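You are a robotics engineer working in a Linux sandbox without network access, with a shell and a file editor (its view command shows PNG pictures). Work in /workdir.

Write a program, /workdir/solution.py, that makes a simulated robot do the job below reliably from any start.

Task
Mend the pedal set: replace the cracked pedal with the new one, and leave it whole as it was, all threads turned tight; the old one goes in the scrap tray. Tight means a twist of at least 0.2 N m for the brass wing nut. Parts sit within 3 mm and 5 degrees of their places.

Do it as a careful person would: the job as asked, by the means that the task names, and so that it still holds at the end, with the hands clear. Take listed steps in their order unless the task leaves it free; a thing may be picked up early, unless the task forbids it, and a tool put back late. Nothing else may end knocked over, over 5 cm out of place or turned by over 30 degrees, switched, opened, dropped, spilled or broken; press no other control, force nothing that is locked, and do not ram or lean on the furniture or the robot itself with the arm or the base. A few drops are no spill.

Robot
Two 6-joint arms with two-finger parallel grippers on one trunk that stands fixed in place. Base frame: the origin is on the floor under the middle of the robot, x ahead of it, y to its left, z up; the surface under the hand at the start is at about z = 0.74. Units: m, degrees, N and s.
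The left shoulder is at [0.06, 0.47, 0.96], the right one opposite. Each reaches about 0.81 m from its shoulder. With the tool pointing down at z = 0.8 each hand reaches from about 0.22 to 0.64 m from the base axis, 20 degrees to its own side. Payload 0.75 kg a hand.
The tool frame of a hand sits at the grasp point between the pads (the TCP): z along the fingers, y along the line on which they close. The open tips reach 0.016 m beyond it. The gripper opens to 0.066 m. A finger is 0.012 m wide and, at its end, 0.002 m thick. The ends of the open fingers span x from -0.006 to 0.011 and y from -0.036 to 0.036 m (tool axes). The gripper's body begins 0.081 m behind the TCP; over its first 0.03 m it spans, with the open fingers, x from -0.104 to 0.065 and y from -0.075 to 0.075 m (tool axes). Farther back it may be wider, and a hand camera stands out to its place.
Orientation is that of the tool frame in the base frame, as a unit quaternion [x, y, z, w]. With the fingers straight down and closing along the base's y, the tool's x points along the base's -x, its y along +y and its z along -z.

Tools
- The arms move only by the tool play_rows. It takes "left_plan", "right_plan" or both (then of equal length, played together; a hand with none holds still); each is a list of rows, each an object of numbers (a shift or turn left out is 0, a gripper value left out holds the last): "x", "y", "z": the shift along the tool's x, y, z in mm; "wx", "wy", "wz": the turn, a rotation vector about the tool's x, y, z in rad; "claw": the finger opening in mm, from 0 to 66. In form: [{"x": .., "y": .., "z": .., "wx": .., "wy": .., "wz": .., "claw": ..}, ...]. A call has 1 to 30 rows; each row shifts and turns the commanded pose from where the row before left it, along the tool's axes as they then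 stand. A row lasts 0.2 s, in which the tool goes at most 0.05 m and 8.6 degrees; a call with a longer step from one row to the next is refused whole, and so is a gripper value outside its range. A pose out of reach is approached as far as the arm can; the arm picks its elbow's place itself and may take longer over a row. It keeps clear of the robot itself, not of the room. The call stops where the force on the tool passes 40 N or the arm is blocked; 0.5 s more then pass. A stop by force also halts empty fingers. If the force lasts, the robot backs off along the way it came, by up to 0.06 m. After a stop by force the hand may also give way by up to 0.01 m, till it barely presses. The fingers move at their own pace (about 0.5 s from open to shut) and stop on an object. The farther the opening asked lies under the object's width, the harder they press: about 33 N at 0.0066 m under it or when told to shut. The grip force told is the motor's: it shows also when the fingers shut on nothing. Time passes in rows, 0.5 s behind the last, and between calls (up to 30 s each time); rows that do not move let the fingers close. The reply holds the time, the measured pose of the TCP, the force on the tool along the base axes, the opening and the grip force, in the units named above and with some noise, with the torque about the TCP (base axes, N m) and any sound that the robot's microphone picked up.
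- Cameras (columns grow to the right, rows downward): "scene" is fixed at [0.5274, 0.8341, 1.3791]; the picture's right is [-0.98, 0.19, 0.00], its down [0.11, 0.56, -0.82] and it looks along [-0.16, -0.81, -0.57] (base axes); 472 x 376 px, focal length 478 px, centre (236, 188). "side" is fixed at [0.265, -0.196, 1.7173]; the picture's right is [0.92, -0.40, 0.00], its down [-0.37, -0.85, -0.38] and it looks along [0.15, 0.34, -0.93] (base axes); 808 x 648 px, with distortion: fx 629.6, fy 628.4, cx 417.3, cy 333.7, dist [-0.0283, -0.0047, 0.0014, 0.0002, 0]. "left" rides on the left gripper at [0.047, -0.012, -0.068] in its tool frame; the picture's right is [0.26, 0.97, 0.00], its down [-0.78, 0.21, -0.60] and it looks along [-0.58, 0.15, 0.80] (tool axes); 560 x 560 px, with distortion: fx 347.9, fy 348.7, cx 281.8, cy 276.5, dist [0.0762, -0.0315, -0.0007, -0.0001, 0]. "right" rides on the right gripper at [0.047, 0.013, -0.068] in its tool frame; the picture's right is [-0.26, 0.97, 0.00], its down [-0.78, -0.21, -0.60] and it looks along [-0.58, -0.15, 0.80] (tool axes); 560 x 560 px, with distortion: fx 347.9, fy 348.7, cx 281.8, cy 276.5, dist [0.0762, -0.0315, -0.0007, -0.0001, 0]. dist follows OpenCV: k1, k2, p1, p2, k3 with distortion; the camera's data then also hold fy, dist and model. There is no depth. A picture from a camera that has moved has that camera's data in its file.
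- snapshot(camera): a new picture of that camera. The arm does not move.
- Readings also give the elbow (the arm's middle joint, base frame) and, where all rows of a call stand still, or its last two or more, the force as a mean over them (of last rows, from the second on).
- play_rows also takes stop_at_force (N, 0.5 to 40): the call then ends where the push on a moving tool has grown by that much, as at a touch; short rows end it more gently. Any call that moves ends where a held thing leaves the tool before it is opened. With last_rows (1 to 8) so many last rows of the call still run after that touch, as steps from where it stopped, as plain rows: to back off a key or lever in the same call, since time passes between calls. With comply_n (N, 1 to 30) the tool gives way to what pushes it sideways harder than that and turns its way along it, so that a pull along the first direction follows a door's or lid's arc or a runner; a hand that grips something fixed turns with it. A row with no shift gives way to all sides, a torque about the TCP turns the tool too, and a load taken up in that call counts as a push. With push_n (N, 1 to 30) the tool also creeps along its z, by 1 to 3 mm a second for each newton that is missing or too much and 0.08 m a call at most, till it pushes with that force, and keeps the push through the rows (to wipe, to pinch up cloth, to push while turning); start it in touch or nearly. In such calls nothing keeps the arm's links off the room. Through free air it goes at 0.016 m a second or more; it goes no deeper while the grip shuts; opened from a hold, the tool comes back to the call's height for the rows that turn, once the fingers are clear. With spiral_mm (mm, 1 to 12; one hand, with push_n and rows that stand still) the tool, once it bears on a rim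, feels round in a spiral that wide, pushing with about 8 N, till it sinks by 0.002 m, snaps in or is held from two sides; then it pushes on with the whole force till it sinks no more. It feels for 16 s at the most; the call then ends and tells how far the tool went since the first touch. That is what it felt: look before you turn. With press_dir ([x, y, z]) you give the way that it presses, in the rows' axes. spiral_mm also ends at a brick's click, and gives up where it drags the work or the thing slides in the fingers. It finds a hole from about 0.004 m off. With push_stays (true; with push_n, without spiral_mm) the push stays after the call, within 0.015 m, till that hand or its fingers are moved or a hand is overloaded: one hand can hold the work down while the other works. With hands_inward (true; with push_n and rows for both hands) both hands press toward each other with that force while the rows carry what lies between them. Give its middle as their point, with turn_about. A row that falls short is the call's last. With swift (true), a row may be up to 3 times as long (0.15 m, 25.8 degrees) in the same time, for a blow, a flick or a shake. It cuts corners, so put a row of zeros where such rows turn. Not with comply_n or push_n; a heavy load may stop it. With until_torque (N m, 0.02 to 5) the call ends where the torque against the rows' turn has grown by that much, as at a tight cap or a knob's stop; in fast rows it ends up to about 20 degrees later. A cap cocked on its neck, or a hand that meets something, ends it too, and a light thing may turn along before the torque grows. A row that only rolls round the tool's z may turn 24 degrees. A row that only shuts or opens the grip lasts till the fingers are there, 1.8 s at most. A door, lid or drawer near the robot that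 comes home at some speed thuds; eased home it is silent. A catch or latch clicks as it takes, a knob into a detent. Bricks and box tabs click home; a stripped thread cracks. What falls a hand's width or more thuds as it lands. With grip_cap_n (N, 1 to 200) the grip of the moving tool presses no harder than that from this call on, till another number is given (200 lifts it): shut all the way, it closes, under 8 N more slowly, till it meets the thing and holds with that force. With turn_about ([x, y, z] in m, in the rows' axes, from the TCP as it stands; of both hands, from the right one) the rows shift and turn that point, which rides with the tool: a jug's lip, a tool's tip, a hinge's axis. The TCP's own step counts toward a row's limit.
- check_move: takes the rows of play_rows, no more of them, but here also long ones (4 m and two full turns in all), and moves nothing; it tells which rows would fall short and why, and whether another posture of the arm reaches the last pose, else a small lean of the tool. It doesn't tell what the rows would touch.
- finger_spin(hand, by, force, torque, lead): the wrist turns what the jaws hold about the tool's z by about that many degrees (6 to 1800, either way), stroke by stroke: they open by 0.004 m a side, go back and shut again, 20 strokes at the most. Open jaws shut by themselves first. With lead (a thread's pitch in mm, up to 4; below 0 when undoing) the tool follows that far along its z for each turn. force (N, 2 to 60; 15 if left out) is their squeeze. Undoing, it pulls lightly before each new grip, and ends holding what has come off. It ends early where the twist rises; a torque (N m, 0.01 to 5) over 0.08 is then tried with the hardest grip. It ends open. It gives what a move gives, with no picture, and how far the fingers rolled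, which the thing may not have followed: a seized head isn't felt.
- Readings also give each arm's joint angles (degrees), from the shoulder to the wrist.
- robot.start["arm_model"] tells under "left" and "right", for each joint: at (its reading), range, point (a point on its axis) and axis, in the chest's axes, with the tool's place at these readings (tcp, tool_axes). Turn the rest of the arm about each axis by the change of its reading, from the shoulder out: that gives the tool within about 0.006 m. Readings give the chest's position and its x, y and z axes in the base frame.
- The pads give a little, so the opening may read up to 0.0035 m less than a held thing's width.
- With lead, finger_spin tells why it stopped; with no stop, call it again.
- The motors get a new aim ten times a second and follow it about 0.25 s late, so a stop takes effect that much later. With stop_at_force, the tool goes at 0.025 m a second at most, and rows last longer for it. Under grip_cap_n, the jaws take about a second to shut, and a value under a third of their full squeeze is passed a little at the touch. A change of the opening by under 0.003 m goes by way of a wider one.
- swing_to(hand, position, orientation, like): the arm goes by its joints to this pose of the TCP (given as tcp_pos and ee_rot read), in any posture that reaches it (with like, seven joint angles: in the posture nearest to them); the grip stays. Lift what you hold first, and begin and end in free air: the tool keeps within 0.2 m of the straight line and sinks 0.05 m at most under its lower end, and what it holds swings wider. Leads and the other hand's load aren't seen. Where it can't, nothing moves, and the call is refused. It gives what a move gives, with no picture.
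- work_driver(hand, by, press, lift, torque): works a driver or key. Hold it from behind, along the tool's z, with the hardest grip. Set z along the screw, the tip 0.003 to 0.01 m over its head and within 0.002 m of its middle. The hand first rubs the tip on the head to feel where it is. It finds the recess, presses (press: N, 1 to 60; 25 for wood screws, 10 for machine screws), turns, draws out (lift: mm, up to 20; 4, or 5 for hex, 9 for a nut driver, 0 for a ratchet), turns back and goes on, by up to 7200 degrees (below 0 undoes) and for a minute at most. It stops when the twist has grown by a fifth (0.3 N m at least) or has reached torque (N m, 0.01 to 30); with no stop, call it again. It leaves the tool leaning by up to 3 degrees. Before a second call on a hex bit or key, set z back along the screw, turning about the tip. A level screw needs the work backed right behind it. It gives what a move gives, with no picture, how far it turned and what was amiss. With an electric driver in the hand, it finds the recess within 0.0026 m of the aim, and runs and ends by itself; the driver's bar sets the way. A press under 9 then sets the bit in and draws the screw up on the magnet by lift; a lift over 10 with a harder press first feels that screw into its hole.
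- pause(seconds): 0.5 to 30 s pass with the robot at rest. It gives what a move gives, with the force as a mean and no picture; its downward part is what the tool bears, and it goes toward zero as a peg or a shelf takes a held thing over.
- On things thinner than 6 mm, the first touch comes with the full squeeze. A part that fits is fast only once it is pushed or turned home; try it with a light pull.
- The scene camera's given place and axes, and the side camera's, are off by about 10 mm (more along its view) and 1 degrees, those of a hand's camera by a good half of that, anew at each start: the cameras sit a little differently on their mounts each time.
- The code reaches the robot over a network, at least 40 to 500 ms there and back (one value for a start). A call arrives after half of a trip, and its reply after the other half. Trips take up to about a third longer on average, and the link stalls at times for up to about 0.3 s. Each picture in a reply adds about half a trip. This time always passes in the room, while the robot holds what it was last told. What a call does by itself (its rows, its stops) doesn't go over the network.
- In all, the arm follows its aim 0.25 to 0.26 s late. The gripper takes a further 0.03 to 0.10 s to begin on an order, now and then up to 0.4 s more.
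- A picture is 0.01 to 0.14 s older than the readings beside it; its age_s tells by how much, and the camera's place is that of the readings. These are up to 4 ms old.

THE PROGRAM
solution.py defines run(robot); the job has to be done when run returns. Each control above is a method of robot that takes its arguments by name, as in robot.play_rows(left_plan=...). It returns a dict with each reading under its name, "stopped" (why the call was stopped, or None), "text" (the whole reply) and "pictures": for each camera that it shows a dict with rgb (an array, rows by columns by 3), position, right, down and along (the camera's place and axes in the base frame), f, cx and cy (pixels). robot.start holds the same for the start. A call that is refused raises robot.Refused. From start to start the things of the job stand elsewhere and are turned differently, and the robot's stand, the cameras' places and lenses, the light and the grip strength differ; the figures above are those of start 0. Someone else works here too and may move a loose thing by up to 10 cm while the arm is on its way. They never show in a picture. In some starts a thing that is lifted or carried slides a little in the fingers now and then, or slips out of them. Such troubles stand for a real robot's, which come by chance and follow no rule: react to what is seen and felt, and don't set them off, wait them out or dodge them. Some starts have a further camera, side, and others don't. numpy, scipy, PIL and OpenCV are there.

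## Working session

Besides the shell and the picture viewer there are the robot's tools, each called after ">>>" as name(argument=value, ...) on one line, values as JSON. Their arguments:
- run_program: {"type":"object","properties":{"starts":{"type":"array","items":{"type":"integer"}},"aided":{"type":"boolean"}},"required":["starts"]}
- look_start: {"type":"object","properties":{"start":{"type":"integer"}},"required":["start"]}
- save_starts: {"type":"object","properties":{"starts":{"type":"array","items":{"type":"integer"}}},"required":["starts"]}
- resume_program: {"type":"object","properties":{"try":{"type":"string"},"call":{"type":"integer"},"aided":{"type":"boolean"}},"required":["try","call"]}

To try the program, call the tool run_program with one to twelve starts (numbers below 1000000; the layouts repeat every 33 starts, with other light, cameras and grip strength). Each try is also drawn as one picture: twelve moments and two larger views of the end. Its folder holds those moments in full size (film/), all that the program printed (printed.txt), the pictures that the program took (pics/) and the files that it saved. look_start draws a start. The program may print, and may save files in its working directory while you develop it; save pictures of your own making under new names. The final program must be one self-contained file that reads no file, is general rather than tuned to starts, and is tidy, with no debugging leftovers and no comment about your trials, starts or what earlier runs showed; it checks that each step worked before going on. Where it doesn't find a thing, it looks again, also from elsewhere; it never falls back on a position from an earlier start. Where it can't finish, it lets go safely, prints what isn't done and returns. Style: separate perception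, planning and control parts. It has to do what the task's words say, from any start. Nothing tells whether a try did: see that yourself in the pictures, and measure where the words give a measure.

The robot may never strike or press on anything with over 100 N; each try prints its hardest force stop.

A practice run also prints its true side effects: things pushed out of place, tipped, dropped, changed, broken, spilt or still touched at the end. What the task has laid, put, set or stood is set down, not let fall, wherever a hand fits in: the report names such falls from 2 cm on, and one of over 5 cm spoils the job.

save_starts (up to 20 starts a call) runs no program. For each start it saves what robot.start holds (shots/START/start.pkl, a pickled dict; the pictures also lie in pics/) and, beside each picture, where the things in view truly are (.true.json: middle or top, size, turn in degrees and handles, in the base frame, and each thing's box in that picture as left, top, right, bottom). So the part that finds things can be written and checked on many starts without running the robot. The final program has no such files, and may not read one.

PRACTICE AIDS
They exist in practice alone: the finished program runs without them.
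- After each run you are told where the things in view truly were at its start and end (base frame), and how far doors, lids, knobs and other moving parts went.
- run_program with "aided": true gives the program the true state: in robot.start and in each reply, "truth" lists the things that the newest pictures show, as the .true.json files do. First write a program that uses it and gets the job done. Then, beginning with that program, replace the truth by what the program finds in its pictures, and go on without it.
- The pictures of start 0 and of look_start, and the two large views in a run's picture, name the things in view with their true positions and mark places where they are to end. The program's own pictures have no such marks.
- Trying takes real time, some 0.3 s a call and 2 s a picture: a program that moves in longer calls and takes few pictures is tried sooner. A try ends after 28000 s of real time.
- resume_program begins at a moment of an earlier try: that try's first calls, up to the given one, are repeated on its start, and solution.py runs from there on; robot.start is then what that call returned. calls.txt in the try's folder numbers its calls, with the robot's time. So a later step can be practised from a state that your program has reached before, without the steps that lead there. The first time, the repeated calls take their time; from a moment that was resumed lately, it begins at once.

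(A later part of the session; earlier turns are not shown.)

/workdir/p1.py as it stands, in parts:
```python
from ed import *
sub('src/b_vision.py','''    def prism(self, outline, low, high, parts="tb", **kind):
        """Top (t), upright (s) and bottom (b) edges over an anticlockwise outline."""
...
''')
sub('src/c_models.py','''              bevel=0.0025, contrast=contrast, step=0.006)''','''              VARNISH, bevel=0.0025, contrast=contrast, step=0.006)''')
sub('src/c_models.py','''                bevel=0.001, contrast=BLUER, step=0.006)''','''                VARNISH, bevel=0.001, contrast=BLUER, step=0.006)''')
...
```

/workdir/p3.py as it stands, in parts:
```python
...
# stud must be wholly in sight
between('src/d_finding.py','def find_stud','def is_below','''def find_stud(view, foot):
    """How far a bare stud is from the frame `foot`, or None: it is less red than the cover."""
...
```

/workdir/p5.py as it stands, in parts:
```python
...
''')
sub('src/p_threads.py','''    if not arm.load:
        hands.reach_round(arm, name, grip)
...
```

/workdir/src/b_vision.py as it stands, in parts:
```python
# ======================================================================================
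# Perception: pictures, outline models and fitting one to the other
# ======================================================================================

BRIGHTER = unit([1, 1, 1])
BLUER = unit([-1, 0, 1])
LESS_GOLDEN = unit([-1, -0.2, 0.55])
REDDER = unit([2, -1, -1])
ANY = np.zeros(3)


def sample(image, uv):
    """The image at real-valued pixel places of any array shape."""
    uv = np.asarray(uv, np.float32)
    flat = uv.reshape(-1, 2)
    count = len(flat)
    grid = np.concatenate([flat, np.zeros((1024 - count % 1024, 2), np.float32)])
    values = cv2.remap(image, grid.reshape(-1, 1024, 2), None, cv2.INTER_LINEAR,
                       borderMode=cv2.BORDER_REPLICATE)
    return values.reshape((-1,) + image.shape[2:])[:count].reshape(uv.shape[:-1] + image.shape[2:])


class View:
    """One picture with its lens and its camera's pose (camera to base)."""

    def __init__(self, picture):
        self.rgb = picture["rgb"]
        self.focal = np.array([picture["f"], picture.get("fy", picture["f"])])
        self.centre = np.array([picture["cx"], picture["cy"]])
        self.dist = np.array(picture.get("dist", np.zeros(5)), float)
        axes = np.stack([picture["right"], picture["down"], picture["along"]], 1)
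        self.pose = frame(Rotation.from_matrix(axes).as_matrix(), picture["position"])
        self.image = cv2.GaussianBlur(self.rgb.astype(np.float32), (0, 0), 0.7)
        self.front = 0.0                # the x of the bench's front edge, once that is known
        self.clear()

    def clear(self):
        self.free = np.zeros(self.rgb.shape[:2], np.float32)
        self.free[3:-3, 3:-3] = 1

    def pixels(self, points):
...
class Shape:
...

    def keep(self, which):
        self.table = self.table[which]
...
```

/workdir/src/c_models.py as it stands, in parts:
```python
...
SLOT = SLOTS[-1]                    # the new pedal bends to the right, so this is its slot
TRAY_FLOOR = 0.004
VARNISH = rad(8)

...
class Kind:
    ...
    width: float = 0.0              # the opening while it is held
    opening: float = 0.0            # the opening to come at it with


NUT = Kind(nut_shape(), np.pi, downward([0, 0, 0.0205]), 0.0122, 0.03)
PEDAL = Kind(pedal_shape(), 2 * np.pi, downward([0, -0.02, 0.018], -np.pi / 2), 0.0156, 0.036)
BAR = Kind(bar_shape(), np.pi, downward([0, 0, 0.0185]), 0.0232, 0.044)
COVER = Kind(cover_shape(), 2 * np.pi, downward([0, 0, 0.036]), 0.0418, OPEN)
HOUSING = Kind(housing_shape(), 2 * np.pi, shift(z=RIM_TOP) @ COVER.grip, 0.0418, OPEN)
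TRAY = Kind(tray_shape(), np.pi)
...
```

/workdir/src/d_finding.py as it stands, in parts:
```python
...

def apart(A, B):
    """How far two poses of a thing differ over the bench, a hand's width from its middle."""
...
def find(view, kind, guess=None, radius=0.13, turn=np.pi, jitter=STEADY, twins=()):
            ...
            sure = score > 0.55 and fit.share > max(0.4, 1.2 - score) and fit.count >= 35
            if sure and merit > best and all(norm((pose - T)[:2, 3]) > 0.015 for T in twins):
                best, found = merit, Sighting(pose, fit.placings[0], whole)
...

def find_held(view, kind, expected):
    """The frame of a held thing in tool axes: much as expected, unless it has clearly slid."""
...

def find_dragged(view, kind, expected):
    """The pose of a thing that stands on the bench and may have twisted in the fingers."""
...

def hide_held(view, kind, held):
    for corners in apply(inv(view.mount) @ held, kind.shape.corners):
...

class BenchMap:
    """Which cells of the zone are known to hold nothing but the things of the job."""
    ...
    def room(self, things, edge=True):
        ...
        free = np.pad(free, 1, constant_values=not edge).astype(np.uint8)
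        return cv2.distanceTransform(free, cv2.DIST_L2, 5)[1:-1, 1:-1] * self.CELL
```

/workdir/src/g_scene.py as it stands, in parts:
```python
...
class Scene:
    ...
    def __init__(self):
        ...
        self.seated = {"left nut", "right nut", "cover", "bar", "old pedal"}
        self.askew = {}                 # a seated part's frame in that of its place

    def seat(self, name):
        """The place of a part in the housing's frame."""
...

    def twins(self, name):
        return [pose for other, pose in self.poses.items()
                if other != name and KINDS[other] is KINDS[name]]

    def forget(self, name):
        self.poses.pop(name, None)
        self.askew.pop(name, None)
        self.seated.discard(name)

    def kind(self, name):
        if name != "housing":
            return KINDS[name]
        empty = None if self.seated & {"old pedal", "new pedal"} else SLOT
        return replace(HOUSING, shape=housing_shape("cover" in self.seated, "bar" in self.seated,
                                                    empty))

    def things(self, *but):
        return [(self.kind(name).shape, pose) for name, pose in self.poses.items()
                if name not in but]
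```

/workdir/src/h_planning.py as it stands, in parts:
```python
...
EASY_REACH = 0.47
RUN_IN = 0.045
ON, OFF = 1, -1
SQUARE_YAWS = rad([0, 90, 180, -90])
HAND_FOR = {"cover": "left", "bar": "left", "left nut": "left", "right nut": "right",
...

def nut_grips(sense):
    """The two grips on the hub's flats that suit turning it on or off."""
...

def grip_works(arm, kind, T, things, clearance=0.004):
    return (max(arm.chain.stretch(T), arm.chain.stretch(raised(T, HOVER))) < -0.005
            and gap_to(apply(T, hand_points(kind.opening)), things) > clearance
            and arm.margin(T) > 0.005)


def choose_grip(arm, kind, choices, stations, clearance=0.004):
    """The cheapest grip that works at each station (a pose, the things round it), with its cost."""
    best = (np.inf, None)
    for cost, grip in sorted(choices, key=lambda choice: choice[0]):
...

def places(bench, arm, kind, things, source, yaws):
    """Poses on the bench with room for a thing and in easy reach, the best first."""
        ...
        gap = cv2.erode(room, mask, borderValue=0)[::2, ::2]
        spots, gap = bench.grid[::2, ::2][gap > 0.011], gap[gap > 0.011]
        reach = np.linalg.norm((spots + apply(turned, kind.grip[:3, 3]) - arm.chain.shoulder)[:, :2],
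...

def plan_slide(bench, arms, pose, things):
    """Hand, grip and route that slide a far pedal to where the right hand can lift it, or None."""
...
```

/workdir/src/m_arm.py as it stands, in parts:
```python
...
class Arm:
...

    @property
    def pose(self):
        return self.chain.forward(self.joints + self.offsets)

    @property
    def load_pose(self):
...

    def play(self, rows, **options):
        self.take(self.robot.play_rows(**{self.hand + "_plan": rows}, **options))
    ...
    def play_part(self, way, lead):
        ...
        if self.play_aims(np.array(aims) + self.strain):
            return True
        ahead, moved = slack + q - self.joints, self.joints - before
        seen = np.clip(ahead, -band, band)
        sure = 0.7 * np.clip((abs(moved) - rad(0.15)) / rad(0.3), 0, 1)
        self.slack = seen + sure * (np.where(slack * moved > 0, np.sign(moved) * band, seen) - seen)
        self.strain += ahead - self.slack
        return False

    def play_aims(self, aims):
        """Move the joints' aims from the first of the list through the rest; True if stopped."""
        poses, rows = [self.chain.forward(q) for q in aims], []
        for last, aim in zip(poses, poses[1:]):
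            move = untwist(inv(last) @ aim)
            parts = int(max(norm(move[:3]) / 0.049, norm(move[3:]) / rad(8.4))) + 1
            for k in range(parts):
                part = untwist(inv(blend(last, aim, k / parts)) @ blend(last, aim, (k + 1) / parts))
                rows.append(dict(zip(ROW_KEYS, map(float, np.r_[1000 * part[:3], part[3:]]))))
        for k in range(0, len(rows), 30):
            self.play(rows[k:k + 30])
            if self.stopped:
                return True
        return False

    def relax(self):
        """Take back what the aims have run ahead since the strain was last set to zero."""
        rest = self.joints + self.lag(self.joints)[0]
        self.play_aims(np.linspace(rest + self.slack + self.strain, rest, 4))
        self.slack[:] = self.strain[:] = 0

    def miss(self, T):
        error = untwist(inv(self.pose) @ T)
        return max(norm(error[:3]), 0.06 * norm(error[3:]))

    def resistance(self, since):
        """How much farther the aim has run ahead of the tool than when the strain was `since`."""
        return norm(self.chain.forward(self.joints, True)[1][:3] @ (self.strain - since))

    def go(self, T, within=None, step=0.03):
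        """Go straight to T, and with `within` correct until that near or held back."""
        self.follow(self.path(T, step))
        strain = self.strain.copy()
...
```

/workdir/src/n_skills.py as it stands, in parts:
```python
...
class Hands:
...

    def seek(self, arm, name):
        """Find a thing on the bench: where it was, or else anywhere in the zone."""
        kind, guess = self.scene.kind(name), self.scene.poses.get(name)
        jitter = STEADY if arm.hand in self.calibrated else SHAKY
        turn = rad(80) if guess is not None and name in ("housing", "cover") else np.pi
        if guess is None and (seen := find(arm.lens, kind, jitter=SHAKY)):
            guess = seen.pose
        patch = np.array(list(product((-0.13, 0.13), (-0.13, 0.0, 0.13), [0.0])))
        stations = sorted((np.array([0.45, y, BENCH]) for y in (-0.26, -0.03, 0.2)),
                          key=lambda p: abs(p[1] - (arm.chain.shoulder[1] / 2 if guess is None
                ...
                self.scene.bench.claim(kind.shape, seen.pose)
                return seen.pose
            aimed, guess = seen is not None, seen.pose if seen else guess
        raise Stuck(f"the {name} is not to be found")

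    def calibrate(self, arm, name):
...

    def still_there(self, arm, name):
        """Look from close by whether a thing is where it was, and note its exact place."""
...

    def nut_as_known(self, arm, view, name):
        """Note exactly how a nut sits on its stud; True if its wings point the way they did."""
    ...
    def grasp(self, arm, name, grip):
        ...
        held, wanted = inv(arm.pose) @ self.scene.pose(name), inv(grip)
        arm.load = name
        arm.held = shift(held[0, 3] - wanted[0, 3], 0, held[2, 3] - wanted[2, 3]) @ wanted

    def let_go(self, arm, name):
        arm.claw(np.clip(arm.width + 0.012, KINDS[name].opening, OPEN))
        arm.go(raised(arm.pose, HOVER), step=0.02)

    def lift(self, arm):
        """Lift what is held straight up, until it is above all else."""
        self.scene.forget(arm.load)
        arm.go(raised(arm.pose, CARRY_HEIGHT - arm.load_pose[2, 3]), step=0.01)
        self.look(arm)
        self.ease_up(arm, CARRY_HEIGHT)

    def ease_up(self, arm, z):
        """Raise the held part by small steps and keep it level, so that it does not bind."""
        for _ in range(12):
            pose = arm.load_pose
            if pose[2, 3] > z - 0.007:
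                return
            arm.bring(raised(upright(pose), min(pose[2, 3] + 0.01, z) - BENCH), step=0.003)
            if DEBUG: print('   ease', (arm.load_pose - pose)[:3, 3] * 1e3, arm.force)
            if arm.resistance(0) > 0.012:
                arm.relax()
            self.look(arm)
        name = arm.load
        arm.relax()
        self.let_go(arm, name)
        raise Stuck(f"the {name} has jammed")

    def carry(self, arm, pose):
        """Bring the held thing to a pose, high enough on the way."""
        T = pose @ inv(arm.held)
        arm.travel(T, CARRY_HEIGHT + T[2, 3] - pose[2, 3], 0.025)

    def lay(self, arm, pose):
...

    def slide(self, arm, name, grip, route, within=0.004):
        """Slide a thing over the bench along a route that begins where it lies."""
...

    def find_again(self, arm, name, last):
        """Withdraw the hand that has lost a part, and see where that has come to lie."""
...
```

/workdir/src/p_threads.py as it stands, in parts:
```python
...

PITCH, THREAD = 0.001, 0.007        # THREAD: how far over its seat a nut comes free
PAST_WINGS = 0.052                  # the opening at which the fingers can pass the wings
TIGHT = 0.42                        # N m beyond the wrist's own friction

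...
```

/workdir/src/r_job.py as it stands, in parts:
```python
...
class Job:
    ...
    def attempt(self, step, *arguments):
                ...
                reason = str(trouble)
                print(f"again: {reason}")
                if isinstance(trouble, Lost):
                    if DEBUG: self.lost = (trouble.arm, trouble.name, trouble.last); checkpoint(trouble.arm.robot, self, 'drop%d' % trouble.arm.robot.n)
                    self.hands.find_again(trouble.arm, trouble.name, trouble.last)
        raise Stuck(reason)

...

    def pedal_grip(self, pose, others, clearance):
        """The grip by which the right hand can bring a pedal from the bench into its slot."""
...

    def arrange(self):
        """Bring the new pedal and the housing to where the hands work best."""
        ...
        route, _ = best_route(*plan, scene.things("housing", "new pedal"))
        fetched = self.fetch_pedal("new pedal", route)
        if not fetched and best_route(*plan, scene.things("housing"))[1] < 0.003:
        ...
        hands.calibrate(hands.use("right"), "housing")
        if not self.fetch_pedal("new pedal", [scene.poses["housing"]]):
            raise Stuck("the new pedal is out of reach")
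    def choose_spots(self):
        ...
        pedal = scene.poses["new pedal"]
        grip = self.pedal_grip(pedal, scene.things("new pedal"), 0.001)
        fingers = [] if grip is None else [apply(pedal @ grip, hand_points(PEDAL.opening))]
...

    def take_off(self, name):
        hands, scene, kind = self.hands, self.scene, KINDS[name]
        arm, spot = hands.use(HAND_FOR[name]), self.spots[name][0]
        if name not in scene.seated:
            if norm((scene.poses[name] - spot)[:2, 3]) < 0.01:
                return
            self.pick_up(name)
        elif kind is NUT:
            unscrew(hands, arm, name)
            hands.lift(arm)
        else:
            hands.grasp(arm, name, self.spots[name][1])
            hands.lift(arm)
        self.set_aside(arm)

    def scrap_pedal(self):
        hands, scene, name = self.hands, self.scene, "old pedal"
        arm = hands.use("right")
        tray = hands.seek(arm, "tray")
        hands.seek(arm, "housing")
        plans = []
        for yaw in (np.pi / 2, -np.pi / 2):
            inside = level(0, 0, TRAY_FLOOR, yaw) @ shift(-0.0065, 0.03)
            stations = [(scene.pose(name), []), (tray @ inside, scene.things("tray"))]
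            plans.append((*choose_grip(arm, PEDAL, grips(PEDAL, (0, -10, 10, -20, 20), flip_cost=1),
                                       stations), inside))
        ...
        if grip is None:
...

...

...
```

View /workdir/v/m.png

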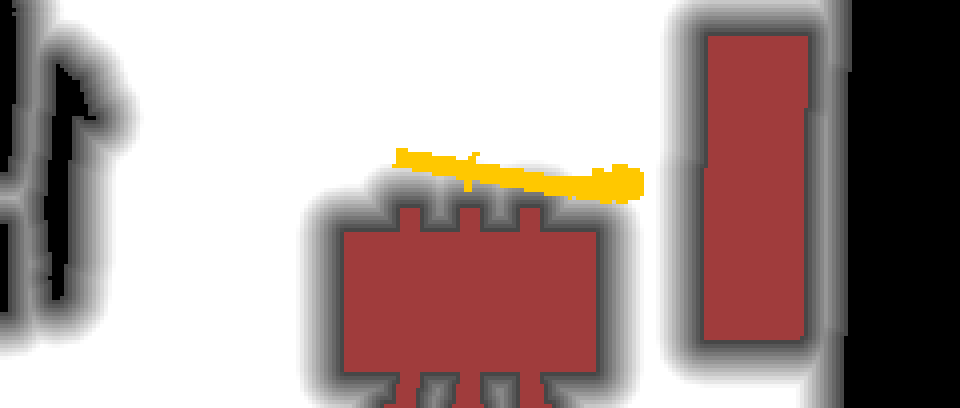

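```bash
cd /workdir
python3 - <<'E'
from ed import *
# ---------------- models
sub('src/c_models.py','''    opening: float = 0.0            # the opening to come at it with
''','''    opening: float = 0.0            # the opening to come at it with
    alongs: tuple = (0.0,)          # how far from that grip it may be held for sliding it
''')
sub('src/c_models.py','''PEDAL = Kind(pedal_shape(), 2 * np.pi, downward([0, -0.02, 0.018], -np.pi / 2), 0.0156, 0.036)
BAR = Kind(bar_shape(), np.pi, downward([0, 0, 0.0185]), 0.0232, 0.044)
COVER = Kind(cover_shape(), 2 * np.pi, downward([0, 0, 0.036]), 0.0418, OPEN)
''','''WINGS = replace(NUT, width=0.036, opening=0.054)        # a nut held across the tips of its wings
PEDAL = Kind(pedal_shape(), 2 * np.pi, downward([0, -0.02, 0.018], -np.pi / 2), 0.0156, 0.036,
             (-0.055, 0, 0.06, 0.08, 0.1))
BAR = Kind(bar_shape(), np.pi, downward([0, 0, 0.0185]), 0.0232, 0.044, (0, -0.05, 0.05, -0.09, 0.09))
COVER = Kind(cover_shape(), 2 * np.pi, downward([0, 0, 0.036]), 0.0418, OPEN, (0, -0.025, 0.025))
''')
sub('src/b_vision.py','''    def keep(self, which):''','''    def plain(self):
        """The same shape, with nothing assumed about what lies round it."""
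        shape = Shape().include(self)
        shape.table[:, 12:15] = ANY
        return shape

    def keep(self, which):''')
# ---------------- finding
sub('src/d_finding.py','''def apart(A, B):''','''def lies_flat(pose):
    return abs(pose[2, 3] - BENCH) < 0.003 and tilt_of(pose) < rad(10)


def apart(A, B):''')
between('src/d_finding.py','def find_held(','def find_dragged(','''def fit_held(view, kind, start, leeway):
    """The frame in tool axes of a thing between the pads, near `start`, and how well it fits."""
    def held(v):
        return twist(np.r_[v[:5], 0]) @ start @ level(0, 0, 0, v[5])

    prior = [leeway, 0.0002, 0.003, 0.1 if kind is WINGS else 0.004, 15 * leeway,
             0.2 if kind is NUT else 0.005]
    fit = refine([view], kind.shape, lambda v, view: inv(view.mount) @ held(v), np.zeros(6), prior,
                 (10, 6, 4, 2.5, 2), jitter=(0.0002, 0.003))
    return held(fit.x), fit


def best_fit(found):
    return max(found, key=lambda item: item[1].share * min(item[1].count, 40))


def find_held(view, kind, expected):
    """The frame of a held thing in tool axes: much as expected, unless it has clearly slid."""
    def best(starts, leeway):
        return best_fit(fit_held(view, kind, twist(np.array([x, 0, z, 0, rad(pitch), 0])) @ expected
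                                 @ level(0, 0, 0, rad(spin)), leeway)
                        for x, z, pitch in starts for spin in ((0, -22, 22) if kind is NUT else (0,)))

    firm, fit = best([(0, 0, 0)], 0.001 if kind in (NUT, WINGS) else 0.0003)
    slid, other = best([(0, 0, 0), *product((-0.006, 0.006), (0, 0.005), (-6, 0, 6))], 0.003)
    if DEBUG: print('  held firm %.2f %d' % (fit.share, fit.count), untwist(firm @ inv(expected)) * 1e3, 'slid %.2f %d' % (other.share, other.count), untwist(slid @ inv(expected)) * 1e3, 'SLID' * (other.share > fit.share + 0.15))
    return slid if other.share > max(fit.share + 0.15, 0.6) else firm


def held_elsewhere(view, kind, expected):
    """Whether a long thing is clearly held at another place along it than was meant."""
    way = expected[:3, :3] @ kind.grip[:3, 0]
    found = {x: fit_held(view, kind, shift(*(x * way)) @ expected, 0.002)
             for x in 0.006 * np.arange(-16, 17)}
    near = best_fit(item for x, item in found.items() if abs(x) < 0.007)[1]
    far = best_fit(item for x, item in found.items() if abs(x) > 0.013)[1]
    if DEBUG: print('  along near %.2f %d far %.2f %d' % (near.share, near.count, far.share, far.count))
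    return far.share > max(near.share + 0.1, 0.65) and far.count > near.count


''')
between('src/d_finding.py','def hide_held(','class BenchMap','''def hide(view, shape, pose):
    for corners in apply(inv(view.pose) @ pose, shape.corners):
        view.hide(cv2.convexHull(view.pixels(corners).astype(np.float32))[:, 0], 6)


''')
sub('src/d_finding.py','''        return cv2.distanceTransform(free, cv2.DIST_L2, 5)[1:-1, 1:-1] * self.CELL
''','''        return cv2.distanceTransform(free, cv2.DIST_L2, 5)[1:-1, 1:-1] * self.CELL

    def clutter(self):
        """All that is not known to be bare bench, as one thing made of blocks."""
        shape, cells = Shape(), self.grid[1::3, 1::3][self.room([], edge=False)[1::3, 1::3] == 0]
        shape.solids = list(cells[:, None] + [[-0.006, -0.006, 0], [0.006, 0.006, 0.045]])
        return [(shape, np.eye(4))] if len(cells) else []
''')
open('src/d_gone.py','w').write('''# ======================================================================================
# Perception: finding a part that has fallen, and may lie anyhow
# ======================================================================================


def edge_nearness(view, blur):
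    """For each of six directions, how near each pixel is to an edge that faces that way."""
    log = np.log(view.image + 10)
    slope = np.stack([cv2.Sobel(log, -1, 1, 0), cv2.Sobel(log, -1, 0, 1)], -1) / 8
    maps = []
    for x, y in circle(1, 12)[:6]:
        across, along = (np.linalg.norm(slope @ way, axis=2) for way in ([x, y], [-y, x]))
        edge = (across > 0.065) & (along < 0.5 * across) & (view.free > 0)
        distance = cv2.distanceTransform((~edge).astype(np.uint8), cv2.DIST_L2, 3)
        maps.append(1 / (1 + (distance / blur) ** 2))
    return np.where(view.free > 0, maps - 0.7 * np.mean(maps, 0), 0.1).astype(np.float32)


def edge_scores(view, nearness, shape, pose, shifts):
    """How well the shape's outline lies on edges, for the pose moved by each of the shifts."""
    to_camera = inv(view.pose)
    points, _, normal, _ = shape.outline(view, to_camera @ pose, everywhere=True)
    pick = slice(None, None, len(points) // 40 + 1)
    ways = np.round(np.arctan2(normal[pick, 1], normal[pick, 0]) / rad(30)).astype(int) % 6
    moved = apply(to_camera @ pose, points[pick]) + (shifts @ to_camera[:3, :3].T)[:, None]
    uv = np.clip(view.pixels(moved.astype(np.float32)), 0, len(view.free) - 1).astype(int)
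    return nearness[ways, uv[..., 1], uv[..., 0]].sum(1) / max(len(ways), 1)


def brassiest(views, spots, count):
    """Those of the spots at which all the views show yellow, or a glint."""
    def brass(view):
        log = np.log(view.image + 10)
        like = np.maximum(4 * log @ [-1, 2, -1], 4 * log[..., 1] - 21).clip(0, 1) * (log[..., 1] > 4)
        like = np.where(view.free > 0, cv2.GaussianBlur(like, (0, 0), 6), 0.1)
        return sample(like.astype(np.float32), view.project(spots)).clip(0.02, 0.4)

    return spots[np.argsort(-np.prod([brass(view) for view in views], 0))[:count]]


def attitudes(kind, yaw):
    """Ways in which a part may be turned after a fall."""
    if kind is NUT:
        return [level(0, 0, 0, turn) @ frame(rotation([roll, 0, 0])) @ level(0, 0, 0, spin)
                for turn in rad(np.arange(0, 360, 15))
                for roll, spin in rad([(0, 0), (180, 0), (92, 14), (92, -14)])]
    random = np.random.default_rng(0)
    turns = random.normal(0, rad([8, 8, 14]), (300, 3)) * random.uniform(0, 2, (300, 3))
    return [level(0, 0, 0, yaw + turn[2]) @ frame(rotation([*turn[:2], 0])) for turn in turns]


def track_freely(views, shape, guess, leeway=0.01, reaches=(16, 12, 8, 5, 3, 2)):
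    """The pose of a thing at any slant that is within a few millimetres of the guess."""
    fit = refine(views, shape, lambda x, view: inv(view.pose) @ guess @ twist(x), np.zeros(6),
                 [leeway] * 3 + [leeway * 20] * 3, reaches)
    return guess @ twist(fit.x), fit


def find_fallen(views, kind, near, radius):
    """The pose of a part that lies within the radius of `near`, at any height, or None."""
    shape, step = kind.shape.plain(), 0.004 if kind is NUT else 0.011
    corners = shape.corners.reshape(-1, 3)
    middle = (corners.min(0) + corners.max(0)) / 2
    centre = np.r_[apply(near, middle)[:2], BENCH]
    shifts = np.concatenate([plane_grid([-radius] * 2, [radius] * 2, step, z).reshape(-1, 3)
                             for z in np.arange(0.006, HANDLE_TOP + 0.015, step)])
    if kind is NUT:
        shifts = brassiest(views, centre + shifts, 2000) - centre
    maps, starts = [edge_nearness(view, 800 * step) for view in views], []
    for turn in attitudes(kind, yaw_of(near)):
        pose = shift(*centre) @ turn @ shift(*-middle)
        above = shifts[shifts[:, 2] + apply(pose, corners)[:, 2].min() > BENCH - step]
        if len(above):
            scores = sum(edge_scores(*pair, shape, pose, above) for pair in zip(views, maps))
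            starts.append((scores.max(), shift(*above[scores.argmax()]) @ pose))
    starts = [pose for _, pose in sorted(starts, key=lambda start: -start[0])[:30]]
    starts += [seen.pose for view in views if (seen := find(view, kind, upright(near), radius))]
    found = [track_freely(views, shape, pose) for pose in [near, *starts]]
    pose, fit = max(found, key=lambda item: item[1].share ** 2 * item[1].count)
    if DEBUG: print('  fallen', pose[:3, 3] * 1e3, '%.0f %.0f' % tuple(np.degrees([yaw_of(pose), tilt_of(pose)])), '%.2f %d' % (fit.share, fit.count), np.array(fit.shares), sum(norm((p - pose)[:3, 3]) < .003 for p, _ in found), 'next %.2f' % max([f.share for p, f in found if norm((p - pose)[:3, 3]) > .01 and f.count > 60] + [0]))
    return pose if fit.share > 0.62 and fit.count > 70 else None


''')
# ---------------- scene
sub('src/g_scene.py','''        self.askew = {}                 # a seated part's frame in that of its place
''','''        self.askew = {}                 # a seated part's frame in that of its place
        self.holds = {}                 # for a part that is to be held in another way than usual
''')
between('src/g_scene.py','    def twins(','    def things(','''    def twins(self, name):
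        """The poses of the things that look like this one."""
        poses = [self.pose(other) for other in {*self.poses, *self.seated}
                 if other != name and KINDS[other] is KINDS[name]]
        if KINDS[name] is PEDAL:
            poses += [self.poses["housing"] @ shift(x, 0, PEDAL_SEAT) for x in SLOTS if x != SLOT]
        return poses

    def forget(self, name):
        self.poses.pop(name, None)
        self.askew.pop(name, None)
        self.seated.discard(name)

    def note_fallen(self, name, pose):
        """Note that a part lies flat on the bench, back in its place, or in some other way."""
        self.forget(name)
        off, kind = inv(self.place(name)) @ pose, KINDS[name]
        if kind is NUT and norm(off[:2, 3]) < 0.003 and tilt_of(off) < rad(12):
            self.seated.add(name)
            self.askew[name] = level(0, 0, THREAD, yaw_of(off))
        elif (norm(off[:3, 3]) < 0.003 and tilt_of(off) < rad(2)
              and abs(wrap(yaw_of(off), kind.period)) < rad(4)):
            self.seated.add(name)
        else:
            self.poses[name] = upright(pose) if lies_flat(pose) else pose
            self.bench.claim(kind.shape, pose)

    def kind(self, name):
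        if name != "housing":
            return self.holds.get(name, KINDS[name])
        empty = None if self.seated & {"old pedal", "new pedal"} else SLOT
        return replace(HOUSING, shape=housing_shape("cover" in self.seated, "bar" in self.seated,
                                                    empty))

''')
sub('src/p_threads.py','PITCH, THREAD = 0.001, 0.007        # THREAD: how far over its seat a nut comes free\n','')
sub('src/c_models.py','TRAY_FLOOR = 0.004\n','PITCH, THREAD = 0.001, 0.007        # THREAD: how far over its seat a nut comes free\nTRAY_FLOOR = 0.004\n')
sub('src/d_finding.py','all(norm((pose - T)[:2, 3]) > 0.015 for T in twins)','all(norm((pose - T)[:3, 3]) > 0.015 for T in twins)')
E
grep -n "twins\|hide_held\|KINDS\[" src/*.py | cut -c1-140
```

```text
src/d_finding.py:142:def find(view, kind, guess=None, radius=0.13, turn=np.pi, jitter=STEADY, twins=()):
src/d_finding.py:159:            if sure and merit > best and all(norm((pose - T)[:3, 3]) > 0.015 for T in twins):
src/g_scene.py:21:        if KINDS[name] is PEDAL:
src/g_scene.py:35:    def twins(self, name):
src/g_scene.py:38:                 if other != name and KINDS[other] is KINDS[name]]
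src/g_scene.py:39:        if KINDS[name] is PEDAL:
src/g_scene.py:51:        off, kind = inv(self.place(name)) @ pose, KINDS[name]
src/g_scene.py:64:            return self.holds.get(name, KINDS[name])
src/h_planning.py:159:    arm, kind, source = arms[HAND_FOR[name]], KINDS[name], scene.pose(name)
src/h_planning.py:217:    while max(right.chain.stretch(raised(pose @ scene.seat(name) @ KINDS[name].grip, HOVER))
src/m_arm.py:63:        if self.load and self.width < KINDS[self.load].width - 0.005:
src/n_skills.py:41:            arm.held = find_held(view, KINDS[arm.load], arm.held)
src/n_skills.py:42:            hide_held(view, KINDS[arm.load], arm.held)
src/n_skills.py:70:                            self.scene.twins(name))
src/n_skills.py:155:        return name == whole or KINDS[name] is not NUT or self.nut_as_known(arm, view, name)
src/n_skills.py:168:        arm.claw(KINDS[name].opening)
src/n_skills.py:189:        if abs(arm.width - KINDS[name].width) > 0.003:
src/n_skills.py:201:        arm.claw(np.clip(arm.width + 0.012, KINDS[name].opening, OPEN))
src/o_fitting.py:31:    if KINDS[arm.load] is NUT and (off := find_stud(view, scene.place(arm.load))) is not None:
src/o_fitting.py:91:    gates, points = GATES[KINDS[name]]
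src/o_fitting.py:92:    over = gates[0][0] + (0.034 if KINDS[name] is NUT else 0.016)
src/r_job.py:152:        if yaw_of(inv(grip) @ inv(arm.held)) ** 2 > (np.pi / 2) ** 2 and KINDS[arm.load] is not COVER:
src/r_job.py:157:        hands, scene, kind = self.hands, self.scene, KINDS[name]
src/r_job.py:201:        hands, scene, kind = self.hands, self.scene, KINDS[name]
src/r_job.py:213:        hands, scene, kind = self.hands, self.scene, KINDS[name]
src/r_job.py:243:                    hands.lay(arm, next(places(scene.bench, arm, KINDS[arm.load], scene.things(),
```

```bash
cd /workdir && python3 - <<'E'
from ed import *
sub('src/g_scene.py','level(0, 0, THREAD, yaw_of(off))','level(0, 0, np.clip(off[2, 3], 0, THREAD), yaw_of(off))')
# ---------------- planning
between('src/h_planning.py','def grip_works(','def choose_grip(','''def grip_works(arm, kind, T, things, clearance=0.004):
    if max(arm.chain.stretch(T), arm.chain.stretch(raised(T, HOVER))) > -0.005:
        return False
    points = apply(T, hand_points(kind.opening))
    return (points[HAND_BODY, 2].min() > BENCH + 0.012 and gap_to(points, things) > clearance
            and arm.margin(T) > 0.005)


''')
sub('src/h_planning.py','RUN_IN = 0.045\n','RUN_IN = 0.045\nHAND_BODY = slice(16, None)         # those of the hand\'s points that are not on the fingers\n')
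between('src/h_planning.py','def plan_slide(',None,'''def plan_lift(scene, arms, name, first, suits):
    """Hand, grip and goal for lifting a part to a place that `suits`, or None.

    The places in `first` are tried before all others.
    """
    kind, pose, things = KINDS[name], scene.poses[name], scene.things(name)
    obstacles = things + scene.bench.clutter()
    yaws = rad([-90, 90, -80, 100, -100, 80]) if kind is PEDAL else SQUARE_YAWS
    ways = nut_grips(ON, range(-30, 31, 10)) if kind is NUT else [
        *grips(kind, range(-30, 31, 10), alongs=(0, -0.012, 0.012, -0.025, 0.025))]
    for clearance, hand in product((0.004, 0.001), sorted(arms, key=lambda h: h != HAND_FOR[name])):
        arm = arms[hand]
        choices = [way for way in ways if grip_works(arm, kind, pose @ way[1], obstacles, clearance)]
        goals = places(scene.bench, arms[HAND_FOR[name]], kind, things, pose, yaws)
        for goal in [*first, *islice(goals, 200)] if choices else ():
            _, grip = choose_grip(arm, kind, choices, [(pose, []), (goal, obstacles)])
            if grip is not None and suits(goal):
                return hand, grip, goal
    return None


def nut_pinch(pose, turn, pitch):
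    """The tool's pose for taking a nut however it lies: by its wing tips, or across its hub."""
    middle = apply(pose, [0, 0, 0.0148 if turn % 180 else 0.005])
    ground = apply(pose, NUT.shape.points)[:, 2].min()
    T = downward([0, 0, 0], yaw_of(pose) + rad(turn), rad(pitch))
    low, high = sorted(apply(T, FINGER_EDGES[0] * [1, 0, 1]), key=lambda corner: corner[2])
    pad = low + (high - low) * max(0.18, 0.5 - abs(pitch) / 60)
    return shift(*(middle - pad)[:2], max(ground - 0.0005, middle[2] - 0.004) - low[2]) @ T


def plan_righting(scene, arms, name):
    """Hand, hold, grip and goal that bring a nut into the open, as near upright as can be."""
    pose, things = scene.poses[name], scene.things(name)
    obstacles, plans = things + scene.bench.clutter(), []
    pitches = (0, -12, 12, -24, 24, -35, 35)
    for hand, turn, pitch in product(arms, (0, 90, 180, -90), pitches):
        hold, T = WINGS if turn % 180 else NUT, nut_pinch(pose, turn, pitch)
        if grip_works(arms[hand], hold, T, obstacles, 0.002) and not overhang(T):
            grip = inv(pose) @ T
            for end in pitches if hold is WINGS else [pitch]:
                tilt = tilt_of(downward([0, 0, 0], 0, rad(end)) @ inv(grip))
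                cost = (max(tilt, rad(12)) + 0.1 * rad(abs(pitch) + abs(end))
                        + 0.05 * (hand != HAND_FOR[name]) + 0.02 * abs(arms[hand].solve(T)[5]))
                plans.append((cost, hand, hold, grip, end, tilt < rad(30)))
    for _, hand, hold, grip, end, done in sorted(plans, key=lambda plan: plan[0]):
        arm = arms[hand]
        lying = downward([0, 0, 0], 0, rad(end)) @ inv(grip)
        tips = apply(lying @ grip, FINGER_EDGES[0] * [1, 0, 1])
        lying = shift(*-lying[:2, 3], -np.r_[apply(lying, NUT.shape.points), tips][:, 2].min()) @ lying
        room = scene.bench.distance_from(things)
        spots = places(scene.bench, arm, NUT, things, pose, [0.0], 0.035)
        for spot, yaw in product(islice(spots, 0, 600, 4), rad(np.arange(0, 360, 30))):
            goal = spot @ level(0, 0, 0, yaw) @ lying
            uses = [goal @ grip] + [nut_pinch(goal, 90, side * 35) for side in (-1, 1) if not done]
            if all(grip_works(arm, WINGS, T, obstacles, 0.008) and not overhang(T) for T in uses):
                return hand, hold, grip, goal
    return None


def plan_slide(scene, arms, name):
    """Hand, grip and route that slide a part to where its own hand can lift it, or None."""
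    def trouble(T):
        far = np.linalg.norm(apply(T, wrists) - chain.shoulder, axis=1).min() - chain.span
        cramped = 0.05 - sample(room, ((apply(T, kind.grip[:3, 3])[:2] - bench.corner) / bench.CELL)[::-1])
        return max(far, -0.04) + max(cramped, 0)

    bench, kind, pose, things = scene.bench, KINDS[name], scene.poses[name], scene.things(name)
    chain = arms[HAND_FOR[name]].chain
    wrists = [apply(raised(grip, HOVER), [0, 0, -chain.hand_length])
              for _, grip in grips(kind, (-20, 0, 20))]
    room, plans = bench.room(things, edge=False), []
    least = min(0.012, *gaps_along(bench, room, kind.shape, [pose]))
    steps = np.arange(-0.14, 0.141, 0.02)
    goals = [shift(x, y) @ pose @ level(0, 0, 0, rad(turn))
             for x, y, turn in product(steps, steps, (0, -20, 20, -40, 40))]
    goals = [(trouble(T) + 0.1 * norm(untwist(inv(pose) @ T) * [1, 1, 0, 0, 0, 0.2]), T)
             for T in goals if trouble(T) < trouble(pose) - 0.008
             and apply(T, kind.shape.corners)[..., 0].min() > bench.corner[0]]
    goals = [(cost, curve(pose, T)) for cost, T in sorted(goals, key=lambda goal: goal[0])]
    goals = [goal for goal in goals if gaps_along(bench, room, kind.shape, goal[1]).min() >= least]
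    choices = sorted(grips(kind, range(-30, 31, 10), (0, -12, 12, -22, 22), kind.alongs),
                     key=lambda choice: choice[0])
    for hand, arm in arms.items():
        usable = (choice for choice in choices if grip_works(arm, kind, pose @ choice[1], things))
        for grip_cost, grip in islice(usable, 12):
            for cost, route in goals:
                if (all(grip_works(arm, kind, T @ grip, things) for T in route[::-3])
                        and abs(arm.solve(route[-1] @ grip) - arm.solve(pose @ grip))[5] < 2):
                    plans.append((cost + 0.004 * grip_cost, hand, grip, route))
                    break
    return min(plans, key=lambda plan: plan[0])[1:] if plans else None


''')
sub('src/h_planning.py','        room = scene.bench.distance_from(things)\n','')
between('src/h_planning.py','def nut_grips(','def grip_works(','''def nut_grips(sense, pitches=(0,)):
    """The grips on the hub's flats that suit turning it on or off."""
    return [(cost, level(0, 0, 0, -sense * FLATS) @ grip) for cost, grip in grips(NUT, pitches)]


''')
sub('src/h_planning.py','def places(bench, arm, kind, things, source, yaws):','def places(bench, arm, kind, things, source, yaws, least=0.011):')
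sub('src/h_planning.py','bench.grid[::2, ::2][gap > 0.011], gap[gap > 0.011]','bench.grid[::2, ::2][gap > least], gap[gap > least]')
# ---------------- skills
sub('src/n_skills.py','''            arm.held = find_held(view, KINDS[arm.load], arm.held)
            hide_held(view, KINDS[arm.load], arm.held)
''','''            arm.held = find_held(view, self.scene.kind(arm.load), arm.held)
            hide(view, KINDS[arm.load].shape, view.tool @ arm.held)
''')
sub('src/n_skills.py','''    def seek(self, arm, name):
        """Find a thing on the bench: where it was, or else anywhere in the zone."""
        kind, guess''','''    def seek(self, arm, name):
        """Find a thing that stands on the bench."""
        if not self.spot(arm, name):
            raise Stuck(f"the {name} is not to be found")
        return self.scene.poses[name]

    def spot(self, arm, name):
        """Look for a thing on the bench, where it was or else anywhere in the zone; True if found."""
        kind, guess''')
sub('src/n_skills.py','''                return seen.pose
            aimed, guess = seen is not None, seen.pose if seen else guess
        raise Stuck(f"the {name} is not to be found")
''','''                return True
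            aimed, guess = seen is not None, seen.pose if seen else guess
        return False

    def search(self, arm, name, near):
        """Look round about a pose for a part that may lie anyhow and on anything; True if found."""
        def views_of(points, distance, count):
            views = [self.look(arm, T) for T in islice(overviews(arm, points, distance), count)]
            for view, twin in product(views, scene.twins(name)):
                hide(view, kind.shape, twin)
            return views

        scene, kind = self.scene, KINDS[name]
        patch = plane_grid((-0.1, -0.1), (0.11, 0.11), 0.1, BENCH + 0.03).reshape(-1, 3)
        views = views_of(patch + [*near[:2, 3], 0], 0.29, 3)
        pose = find_fallen(views, kind, near, 0.12) if views else None
        if pose is not None and kind is NUT:
            views += views_of(apply(pose, kind.shape.corners).reshape(-1, 3), 0.17, 2)
            pose = find_fallen(views, kind, pose, 0.02)
        if pose is not None:
            scene.note_fallen(name, pose)
        return pose is not None

    def find_again(self, arm, name, last):
        """See where a part has come to lie that was last known to be at a pose."""
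        scene = self.scene
        scene.forget(name)
        if self.search(arm, name, last):
            return
        scene.poses[name] = upright(last)
        if self.spot(arm, name):
            last = scene.poses[name]
            if KINDS[name] is not NUT or self.search(arm, name, last):
                return
        for aside in circle(0.15, 6):
            if self.search(self.use("left" if last[1, 3] + aside[1] > 0 else "right"), name,
                           shift(*aside) @ last):
                return
        raise Stuck(f"the {name} is not to be found")

    def locate(self, name):
        """Look anew where a loose part lies."""
        arm, last = self.use(HAND_FOR[name]), self.scene.poses[name]
        if lies_flat(last) and not self.spot(arm, name):
            self.find_again(arm, name, last)
''')
between('src/n_skills.py','    def still_there(','    def nut_as_known(','''    def sight(self, view, name, guess):
        """The exact pose of a thing in a close view, if it is about where it was, or None."""
        kind = self.scene.kind(name)
        if name == "housing":
            pose, fit = track([view], kind.shape, guess, (20, 12, 8, 5, 3, 2))
            if DEBUG: print('  track share %.2f n %d' % (fit.share, fit.count), fit.x * 1e3, fit.spread * 1e3)
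            return pose if fit.share > 0.6 and fit.count > 30 else None
        if name in self.scene.holds or not lies_flat(guess):
            pose, fit = track_freely([view], kind.shape.plain(), guess, 0.001, (12, 8, 5, 3, 2))
            if DEBUG: print('  track freely %.2f n %d' % (fit.share, fit.count), fit.x * 1e3, fit.spread * 1e3)
            return pose if fit.share > 0.5 and fit.count > 20 else None
        seen = find(view, kind, guess, 0.02, rad(12))
        if DEBUG and seen: print('  recheck', name, untwist(inv(guess) @ seen.pose)[[0, 1, 5]] * 1e3)
        return seen.pose if seen and apart(seen.pose, guess) < 0.012 + 0.03 * (kind is NUT) else None

    def still_there(self, arm, name):
        """Look from close by whether a thing rests where it was, and note its exact place."""
        scene = self.scene
        whole = "housing" if name in scene.seated else name
        for _ in range(3):
            view, guess = self.look(arm), scene.poses[whole]
            if (pose := self.sight(view, whole, guess)) is None:
                break
            scene.poses[whole] = pose
            if norm((pose - guess)[:2, 3]) < 0.0025:
                break
        if pose is None and whole != "housing" and (name in scene.holds or not lies_flat(guess)):
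            raise Lost(arm, name, guess)
        if pose is None:
            hover, width = arm.pose, arm.width
            if not self.spot(arm, whole) or norm(
                    untwist(inv(guess) @ scene.poses[whole]) * [1, 1, 1, 0.1, 0.1, 0.1]) > 0.006:
                return False
            arm.claw(min(width, OPEN))
            arm.travel(hover)
        return name == whole or KINDS[name] is not NUT or self.nut_as_known(arm, view, name)

''')
sub('src/n_skills.py','arm.claw(KINDS[name].opening)','arm.claw(self.scene.kind(name).opening)')
sub('src/n_skills.py','abs(arm.width - KINDS[name].width) > 0.003','abs(arm.width - self.scene.kind(name).width) > 0.003')
sub('src/n_skills.py','np.clip(arm.width + 0.012, KINDS[name].opening, OPEN)','np.clip(arm.width + 0.012, self.scene.kind(name).opening, OPEN)')
sub('src/n_skills.py','''        arm.load = name
        arm.held = shift(held[0, 3] - wanted[0, 3], 0, held[2, 3] - wanted[2, 3]) @ wanted
''','''        arm.held = shift(held[0, 3] - wanted[0, 3], 0, held[2, 3] - wanted[2, 3]) @ wanted
        if (KINDS[name] is not NUT and name not in self.scene.seated
                and held_elsewhere(arm.look(), KINDS[name], arm.held)):
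            self.let_go(arm, name)
            raise Retry(f"the {name} was moved as the fingers came")
        arm.load = name
''')
between('src/n_skills.py','    def lift(self','    def carry(self','''    def lift(self, arm):
        """Lift what is held straight up, until it is above all else."""
        self.scene.forget(arm.load)
        arm.go(raised(arm.pose, CARRY_HEIGHT - arm.load_bottom), step=0.01)
        self.look(arm)
        self.ease_up(arm, CARRY_HEIGHT)

    def ease_up(self, arm, z):
        """Raise the held part by small steps and keep it level, so that it does not bind."""
        for _ in range(12):
            pose = arm.load_pose
            if arm.load_bottom > z - 0.007:
                return
            goal = level(*pose[:3, 3], yaw_of(pose)) if tilt_of(pose) < rad(12) else pose
            arm.bring(raised(goal, min(0.01, z - arm.load_bottom)), step=0.003)
            if DEBUG: print('   ease', (arm.load_pose - pose)[:3, 3] * 1e3, arm.force)
            if arm.resistance(0) > 0.012:
                arm.relax()
            self.look(arm)
        name = arm.load
        arm.relax()
        self.let_go(arm, name)
        raise Stuck(f"the {name} has jammed")

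''')
sub('src/n_skills.py','''        T = pose @ inv(arm.held)
        arm.travel(T, CARRY_HEIGHT + T[2, 3] - pose[2, 3], 0.025)''','''        T = pose @ inv(arm.held)
        bottom = apply(pose, KINDS[arm.load].shape.points)[:, 2].min()
        arm.travel(T, CARRY_HEIGHT + T[2, 3] - bottom, 0.018)''')
s=open('src/n_skills.py').read(); i=s.rindex('    def find_again('); open('src/n_skills.py','w').write(s[:i]+'''    def withdraw(self, arm):
        """Draw back a hand that has lost its part."""
        arm.relax()
        arm.claw(0.03)
        arm.go(raised(arm.pose, HOVER), step=0.02)


''')
sub('src/m_arm.py','''    def play(self, rows''','''    @property
    def load_bottom(self):
        return apply(self.load_pose, KINDS[self.load].shape.points)[:, 2].min()

    def play(self, rows''')
# ---------------- job
sub('src/r_job.py','''                    self.hands.find_again(trouble.arm, trouble.name, trouble.last)
''','''                    self.hands.withdraw(trouble.arm)
                    self.hands.find_again(trouble.arm, trouble.name, trouble.last)
''')
sub('src/r_job.py','''                print(f"again: {reason}")
''','''                print(f"again: {reason}")
                self.scene.holds.clear()
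''')
between('src/r_job.py','    def pedal_grip(','    def arrange(','''    def usual_grip(self, name, pose, others, clearance):
        """The grip by which a part's own hand can bring it from a pose to its place, or None."""
        kind = KINDS[name]
        choices = nut_grips(ON) if kind is NUT else grips(kind, flip_cost=3 * (kind is PEDAL))
        stations = [(pose, others)] + [(self.work @ self.scene.seat(name), [])] * (kind is not NUT)
        return choose_grip(self.hands.arms[HAND_FOR[name]], kind, choices, stations, clearance)[1]

    def fetch(self, name, route=()):
        """Get a loose part to lie where it is easy to take, off the housing's route; True if so."""
        hands, scene, kind = self.hands, self.scene, KINDS[name]
        swept = [(scene.kind("housing").shape, pose) for pose in route]
        spots = [self.spots[name][0] @ turn for turn in (np.eye(4), HALF_TURN)] if name in self.spots else []
        for _ in range(7):
            if name not in scene.seated:
                hands.locate(name)
            if name in scene.seated:
                return True
            pose, later = scene.poses[name], scene.things(name) + swept
            room = scene.bench.distance_from(swept)[scene.bench.footprint([(kind.shape, pose)]) > 0]
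            if (lies_flat(pose) and room.min(initial=1) > 0.007
                    and self.usual_grip(name, pose, later, 0.003) is not None):
                return True
            if lies_flat(pose) or tilt_of(pose) < rad(45) and kind is not NUT:
                plan = plan_lift(scene, hands.arms, name, spots,
                                 lambda goal: self.usual_grip(name, goal, later, 0.005) is not None)
                if plan:
                    if DEBUG: print(' lift', plan[0], untwist(inv(kind.grip) @ plan[1]), plan[2][:2, 3], np.degrees(yaw_of(plan[2])))
                    hands.move(hands.use(plan[0]), name, *plan[1:])
                    continue
            if kind is NUT and (plan := plan_righting(scene, hands.arms, name)):
                hand, scene.holds[name], grip, goal = plan
                if DEBUG: print(' righting', hand, plan[1] is WINGS, np.degrees([tilt_of(pose), tilt_of(goal), tilt_of(pose @ grip), tilt_of(goal @ grip)]), goal[:3, 3] * 1e3)
                hands.move(hands.use(hand), name, grip, goal)
                scene.holds.clear()
                hands.find_again(hands.arms[hand], name, goal)
            elif lies_flat(pose) and (plan := plan_slide(scene, hands.arms, name)):
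                if DEBUG: print(' draw', plan[0], untwist(inv(kind.grip) @ plan[1]), plan[2][-1][:2, 3], np.degrees(yaw_of(plan[2][-1])))
                hands.slide(hands.use(plan[0]), name, *plan[1:])
            else:
                break
        return False

''')
sub('src/r_job.py','self.fetch_pedal("new pedal", route)','self.fetch("new pedal", route)')
sub('src/r_job.py','self.fetch_pedal("new pedal", [scene.poses["housing"]])','self.fetch("new pedal", [scene.poses["housing"]])')
sub('src/r_job.py','self.pedal_grip(pedal, scene.things("new pedal"), 0.001)','self.usual_grip("new pedal", pedal, scene.things("new pedal"), 0.001)')
between('src/r_job.py','    def take_off(','    def fit(','''    def take_off(self, name):
        hands, scene = self.hands, self.scene
        spot, grip = self.spots[name]
        if name not in scene.seated:
            self.make_ready(name)
        arm = hands.use(HAND_FOR[name])
        if name not in scene.seated:
            if norm((scene.poses[name] - spot)[:2, 3]) < 0.006:
                return
            hands.grasp(arm, name, self.usual_grip(name, scene.poses[name], scene.things(name), 0))
        elif KINDS[name] is NUT:
            unscrew(hands, arm, name)
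        else:
            hands.grasp(arm, name, grip)
        hands.lift(arm)
        self.set_aside(arm)

    def scrap_plan(self, name):
        """The grip that takes a pedal from where it is into the tray, and its pose there."""
        scene, plans = self.scene, []
        others = [] if name in scene.seated else scene.things(name, "tray")
        for yaw in (np.pi / 2, -np.pi / 2):
            inside = scene.poses["tray"] @ level(0, 0, TRAY_FLOOR, yaw) @ shift(-0.0065, 0.03)
            stations = [(scene.pose(name), others), (inside, scene.things(name, "tray"))]
            choices = grips(PEDAL, (0, -10, 10, -20, 20), flip_cost=1)
            plans.append((*choose_grip(self.hands.arms["right"], PEDAL, choices, stations), inside))
        return min(plans, key=lambda plan: plan[0])[1:]

    def scrap_pedal(self):
        hands, scene, name = self.hands, self.scene, "old pedal"
        arm = hands.use("right")
        tray = hands.seek(arm, "tray")
        hands.seek(arm, "housing")
        if name not in scene.seated:
            hands.locate(name)
            if self.scrap_plan(name)[0] is None:
                self.make_ready(name)
        grip, inside = self.scrap_plan(name)
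        if grip is None:
            raise Stuck("the tray is out of reach")
        hands.grasp(hands.use("right"), name, grip)
        hands.lift(arm)
        hands.carry(arm, at_height(inside, CARRY_HEIGHT - BENCH))
        if not is_below(hands.look(arm), TRAY, tray):
            self.fit(arm)
            raise Retry("the tray was not where it had been")
        hands.lay(arm, inside)

''')
between('src/r_job.py','    def pick_up(','    def fasten(','''    def make_ready(self, name):
        if not self.fetch(name):
            raise Stuck(f"the {name} cannot be taken from where it lies")

    def put_in(self, name):
        hands, scene = self.hands, self.scene
        if name not in scene.seated:
            hands.seek(hands.use(HAND_FOR[name]), "housing")
            self.make_ready(name)
        if name in scene.seated:
            return
        arm, pose = hands.use(HAND_FOR[name]), scene.poses[name]
        hands.grasp(arm, name, self.usual_grip(name, pose, scene.things(name), 0))
        hands.lift(arm)
        start = thread_start(arm, scene.place(name)) if KINDS[name] is NUT else np.eye(4)
        if not insert(hands, arm, start):
            hands.lay(arm, pose)
            raise Retry(f"the {name} does not go in")
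        hands.let_go(arm, name)

''')
sub('src/n_skills.py','''    def slide(self''','''    def move(self, arm, name, grip, goal):
        self.grasp(arm, name, grip)
        self.lift(arm)
        self.lay(arm, goal)

    def slide(self''')
E
python3 - <<'E'
import sys; sys.path.insert(0,'/workdir')
from dev import *
for k in (NUT,BAR,COVER,PEDAL): print(k.shape.points[:,2].min(), hand_points(.03)[14:18])
a=[(0, level(0, 0, 0, turn - FLATS) @ NUT.grip) for turn in (0, np.pi)]; b=nut_grips(ON); print([abs(x[1]-y[1]).max() for x,y in zip(a,b)])
print(sample(np.arange(12,dtype=np.float32).reshape(3,4),np.array([1.,2.])))
E
```

```text
0.0 [[-0.03   0.05  -0.06 ]
 [ 0.025  0.05  -0.06 ]
 [ 0.03  -0.035 -0.055]
 [ 0.03   0.    -0.055]]
0.0 [[-0.03   0.05  -0.06 ]
 [ 0.025  0.05  -0.06 ]
 [ 0.03  -0.035 -0.055]
 [ 0.03   0.    -0.055]]
0.0 [[-0.03   0.05  -0.06 ]
 [ 0.025  0.05  -0.06 ]
 [ 0.03  -0.035 -0.055]
 [ 0.03   0.    -0.055]]
0.0 [[-0.03   0.05  -0.06 ]
 [ 0.025  0.05  -0.06 ]
 [ 0.03  -0.035 -0.055]
 [ 0.03   0.    -0.055]]
[np.float64(0.0), np.float64(2.220446049250313e-16)]
9.0
```

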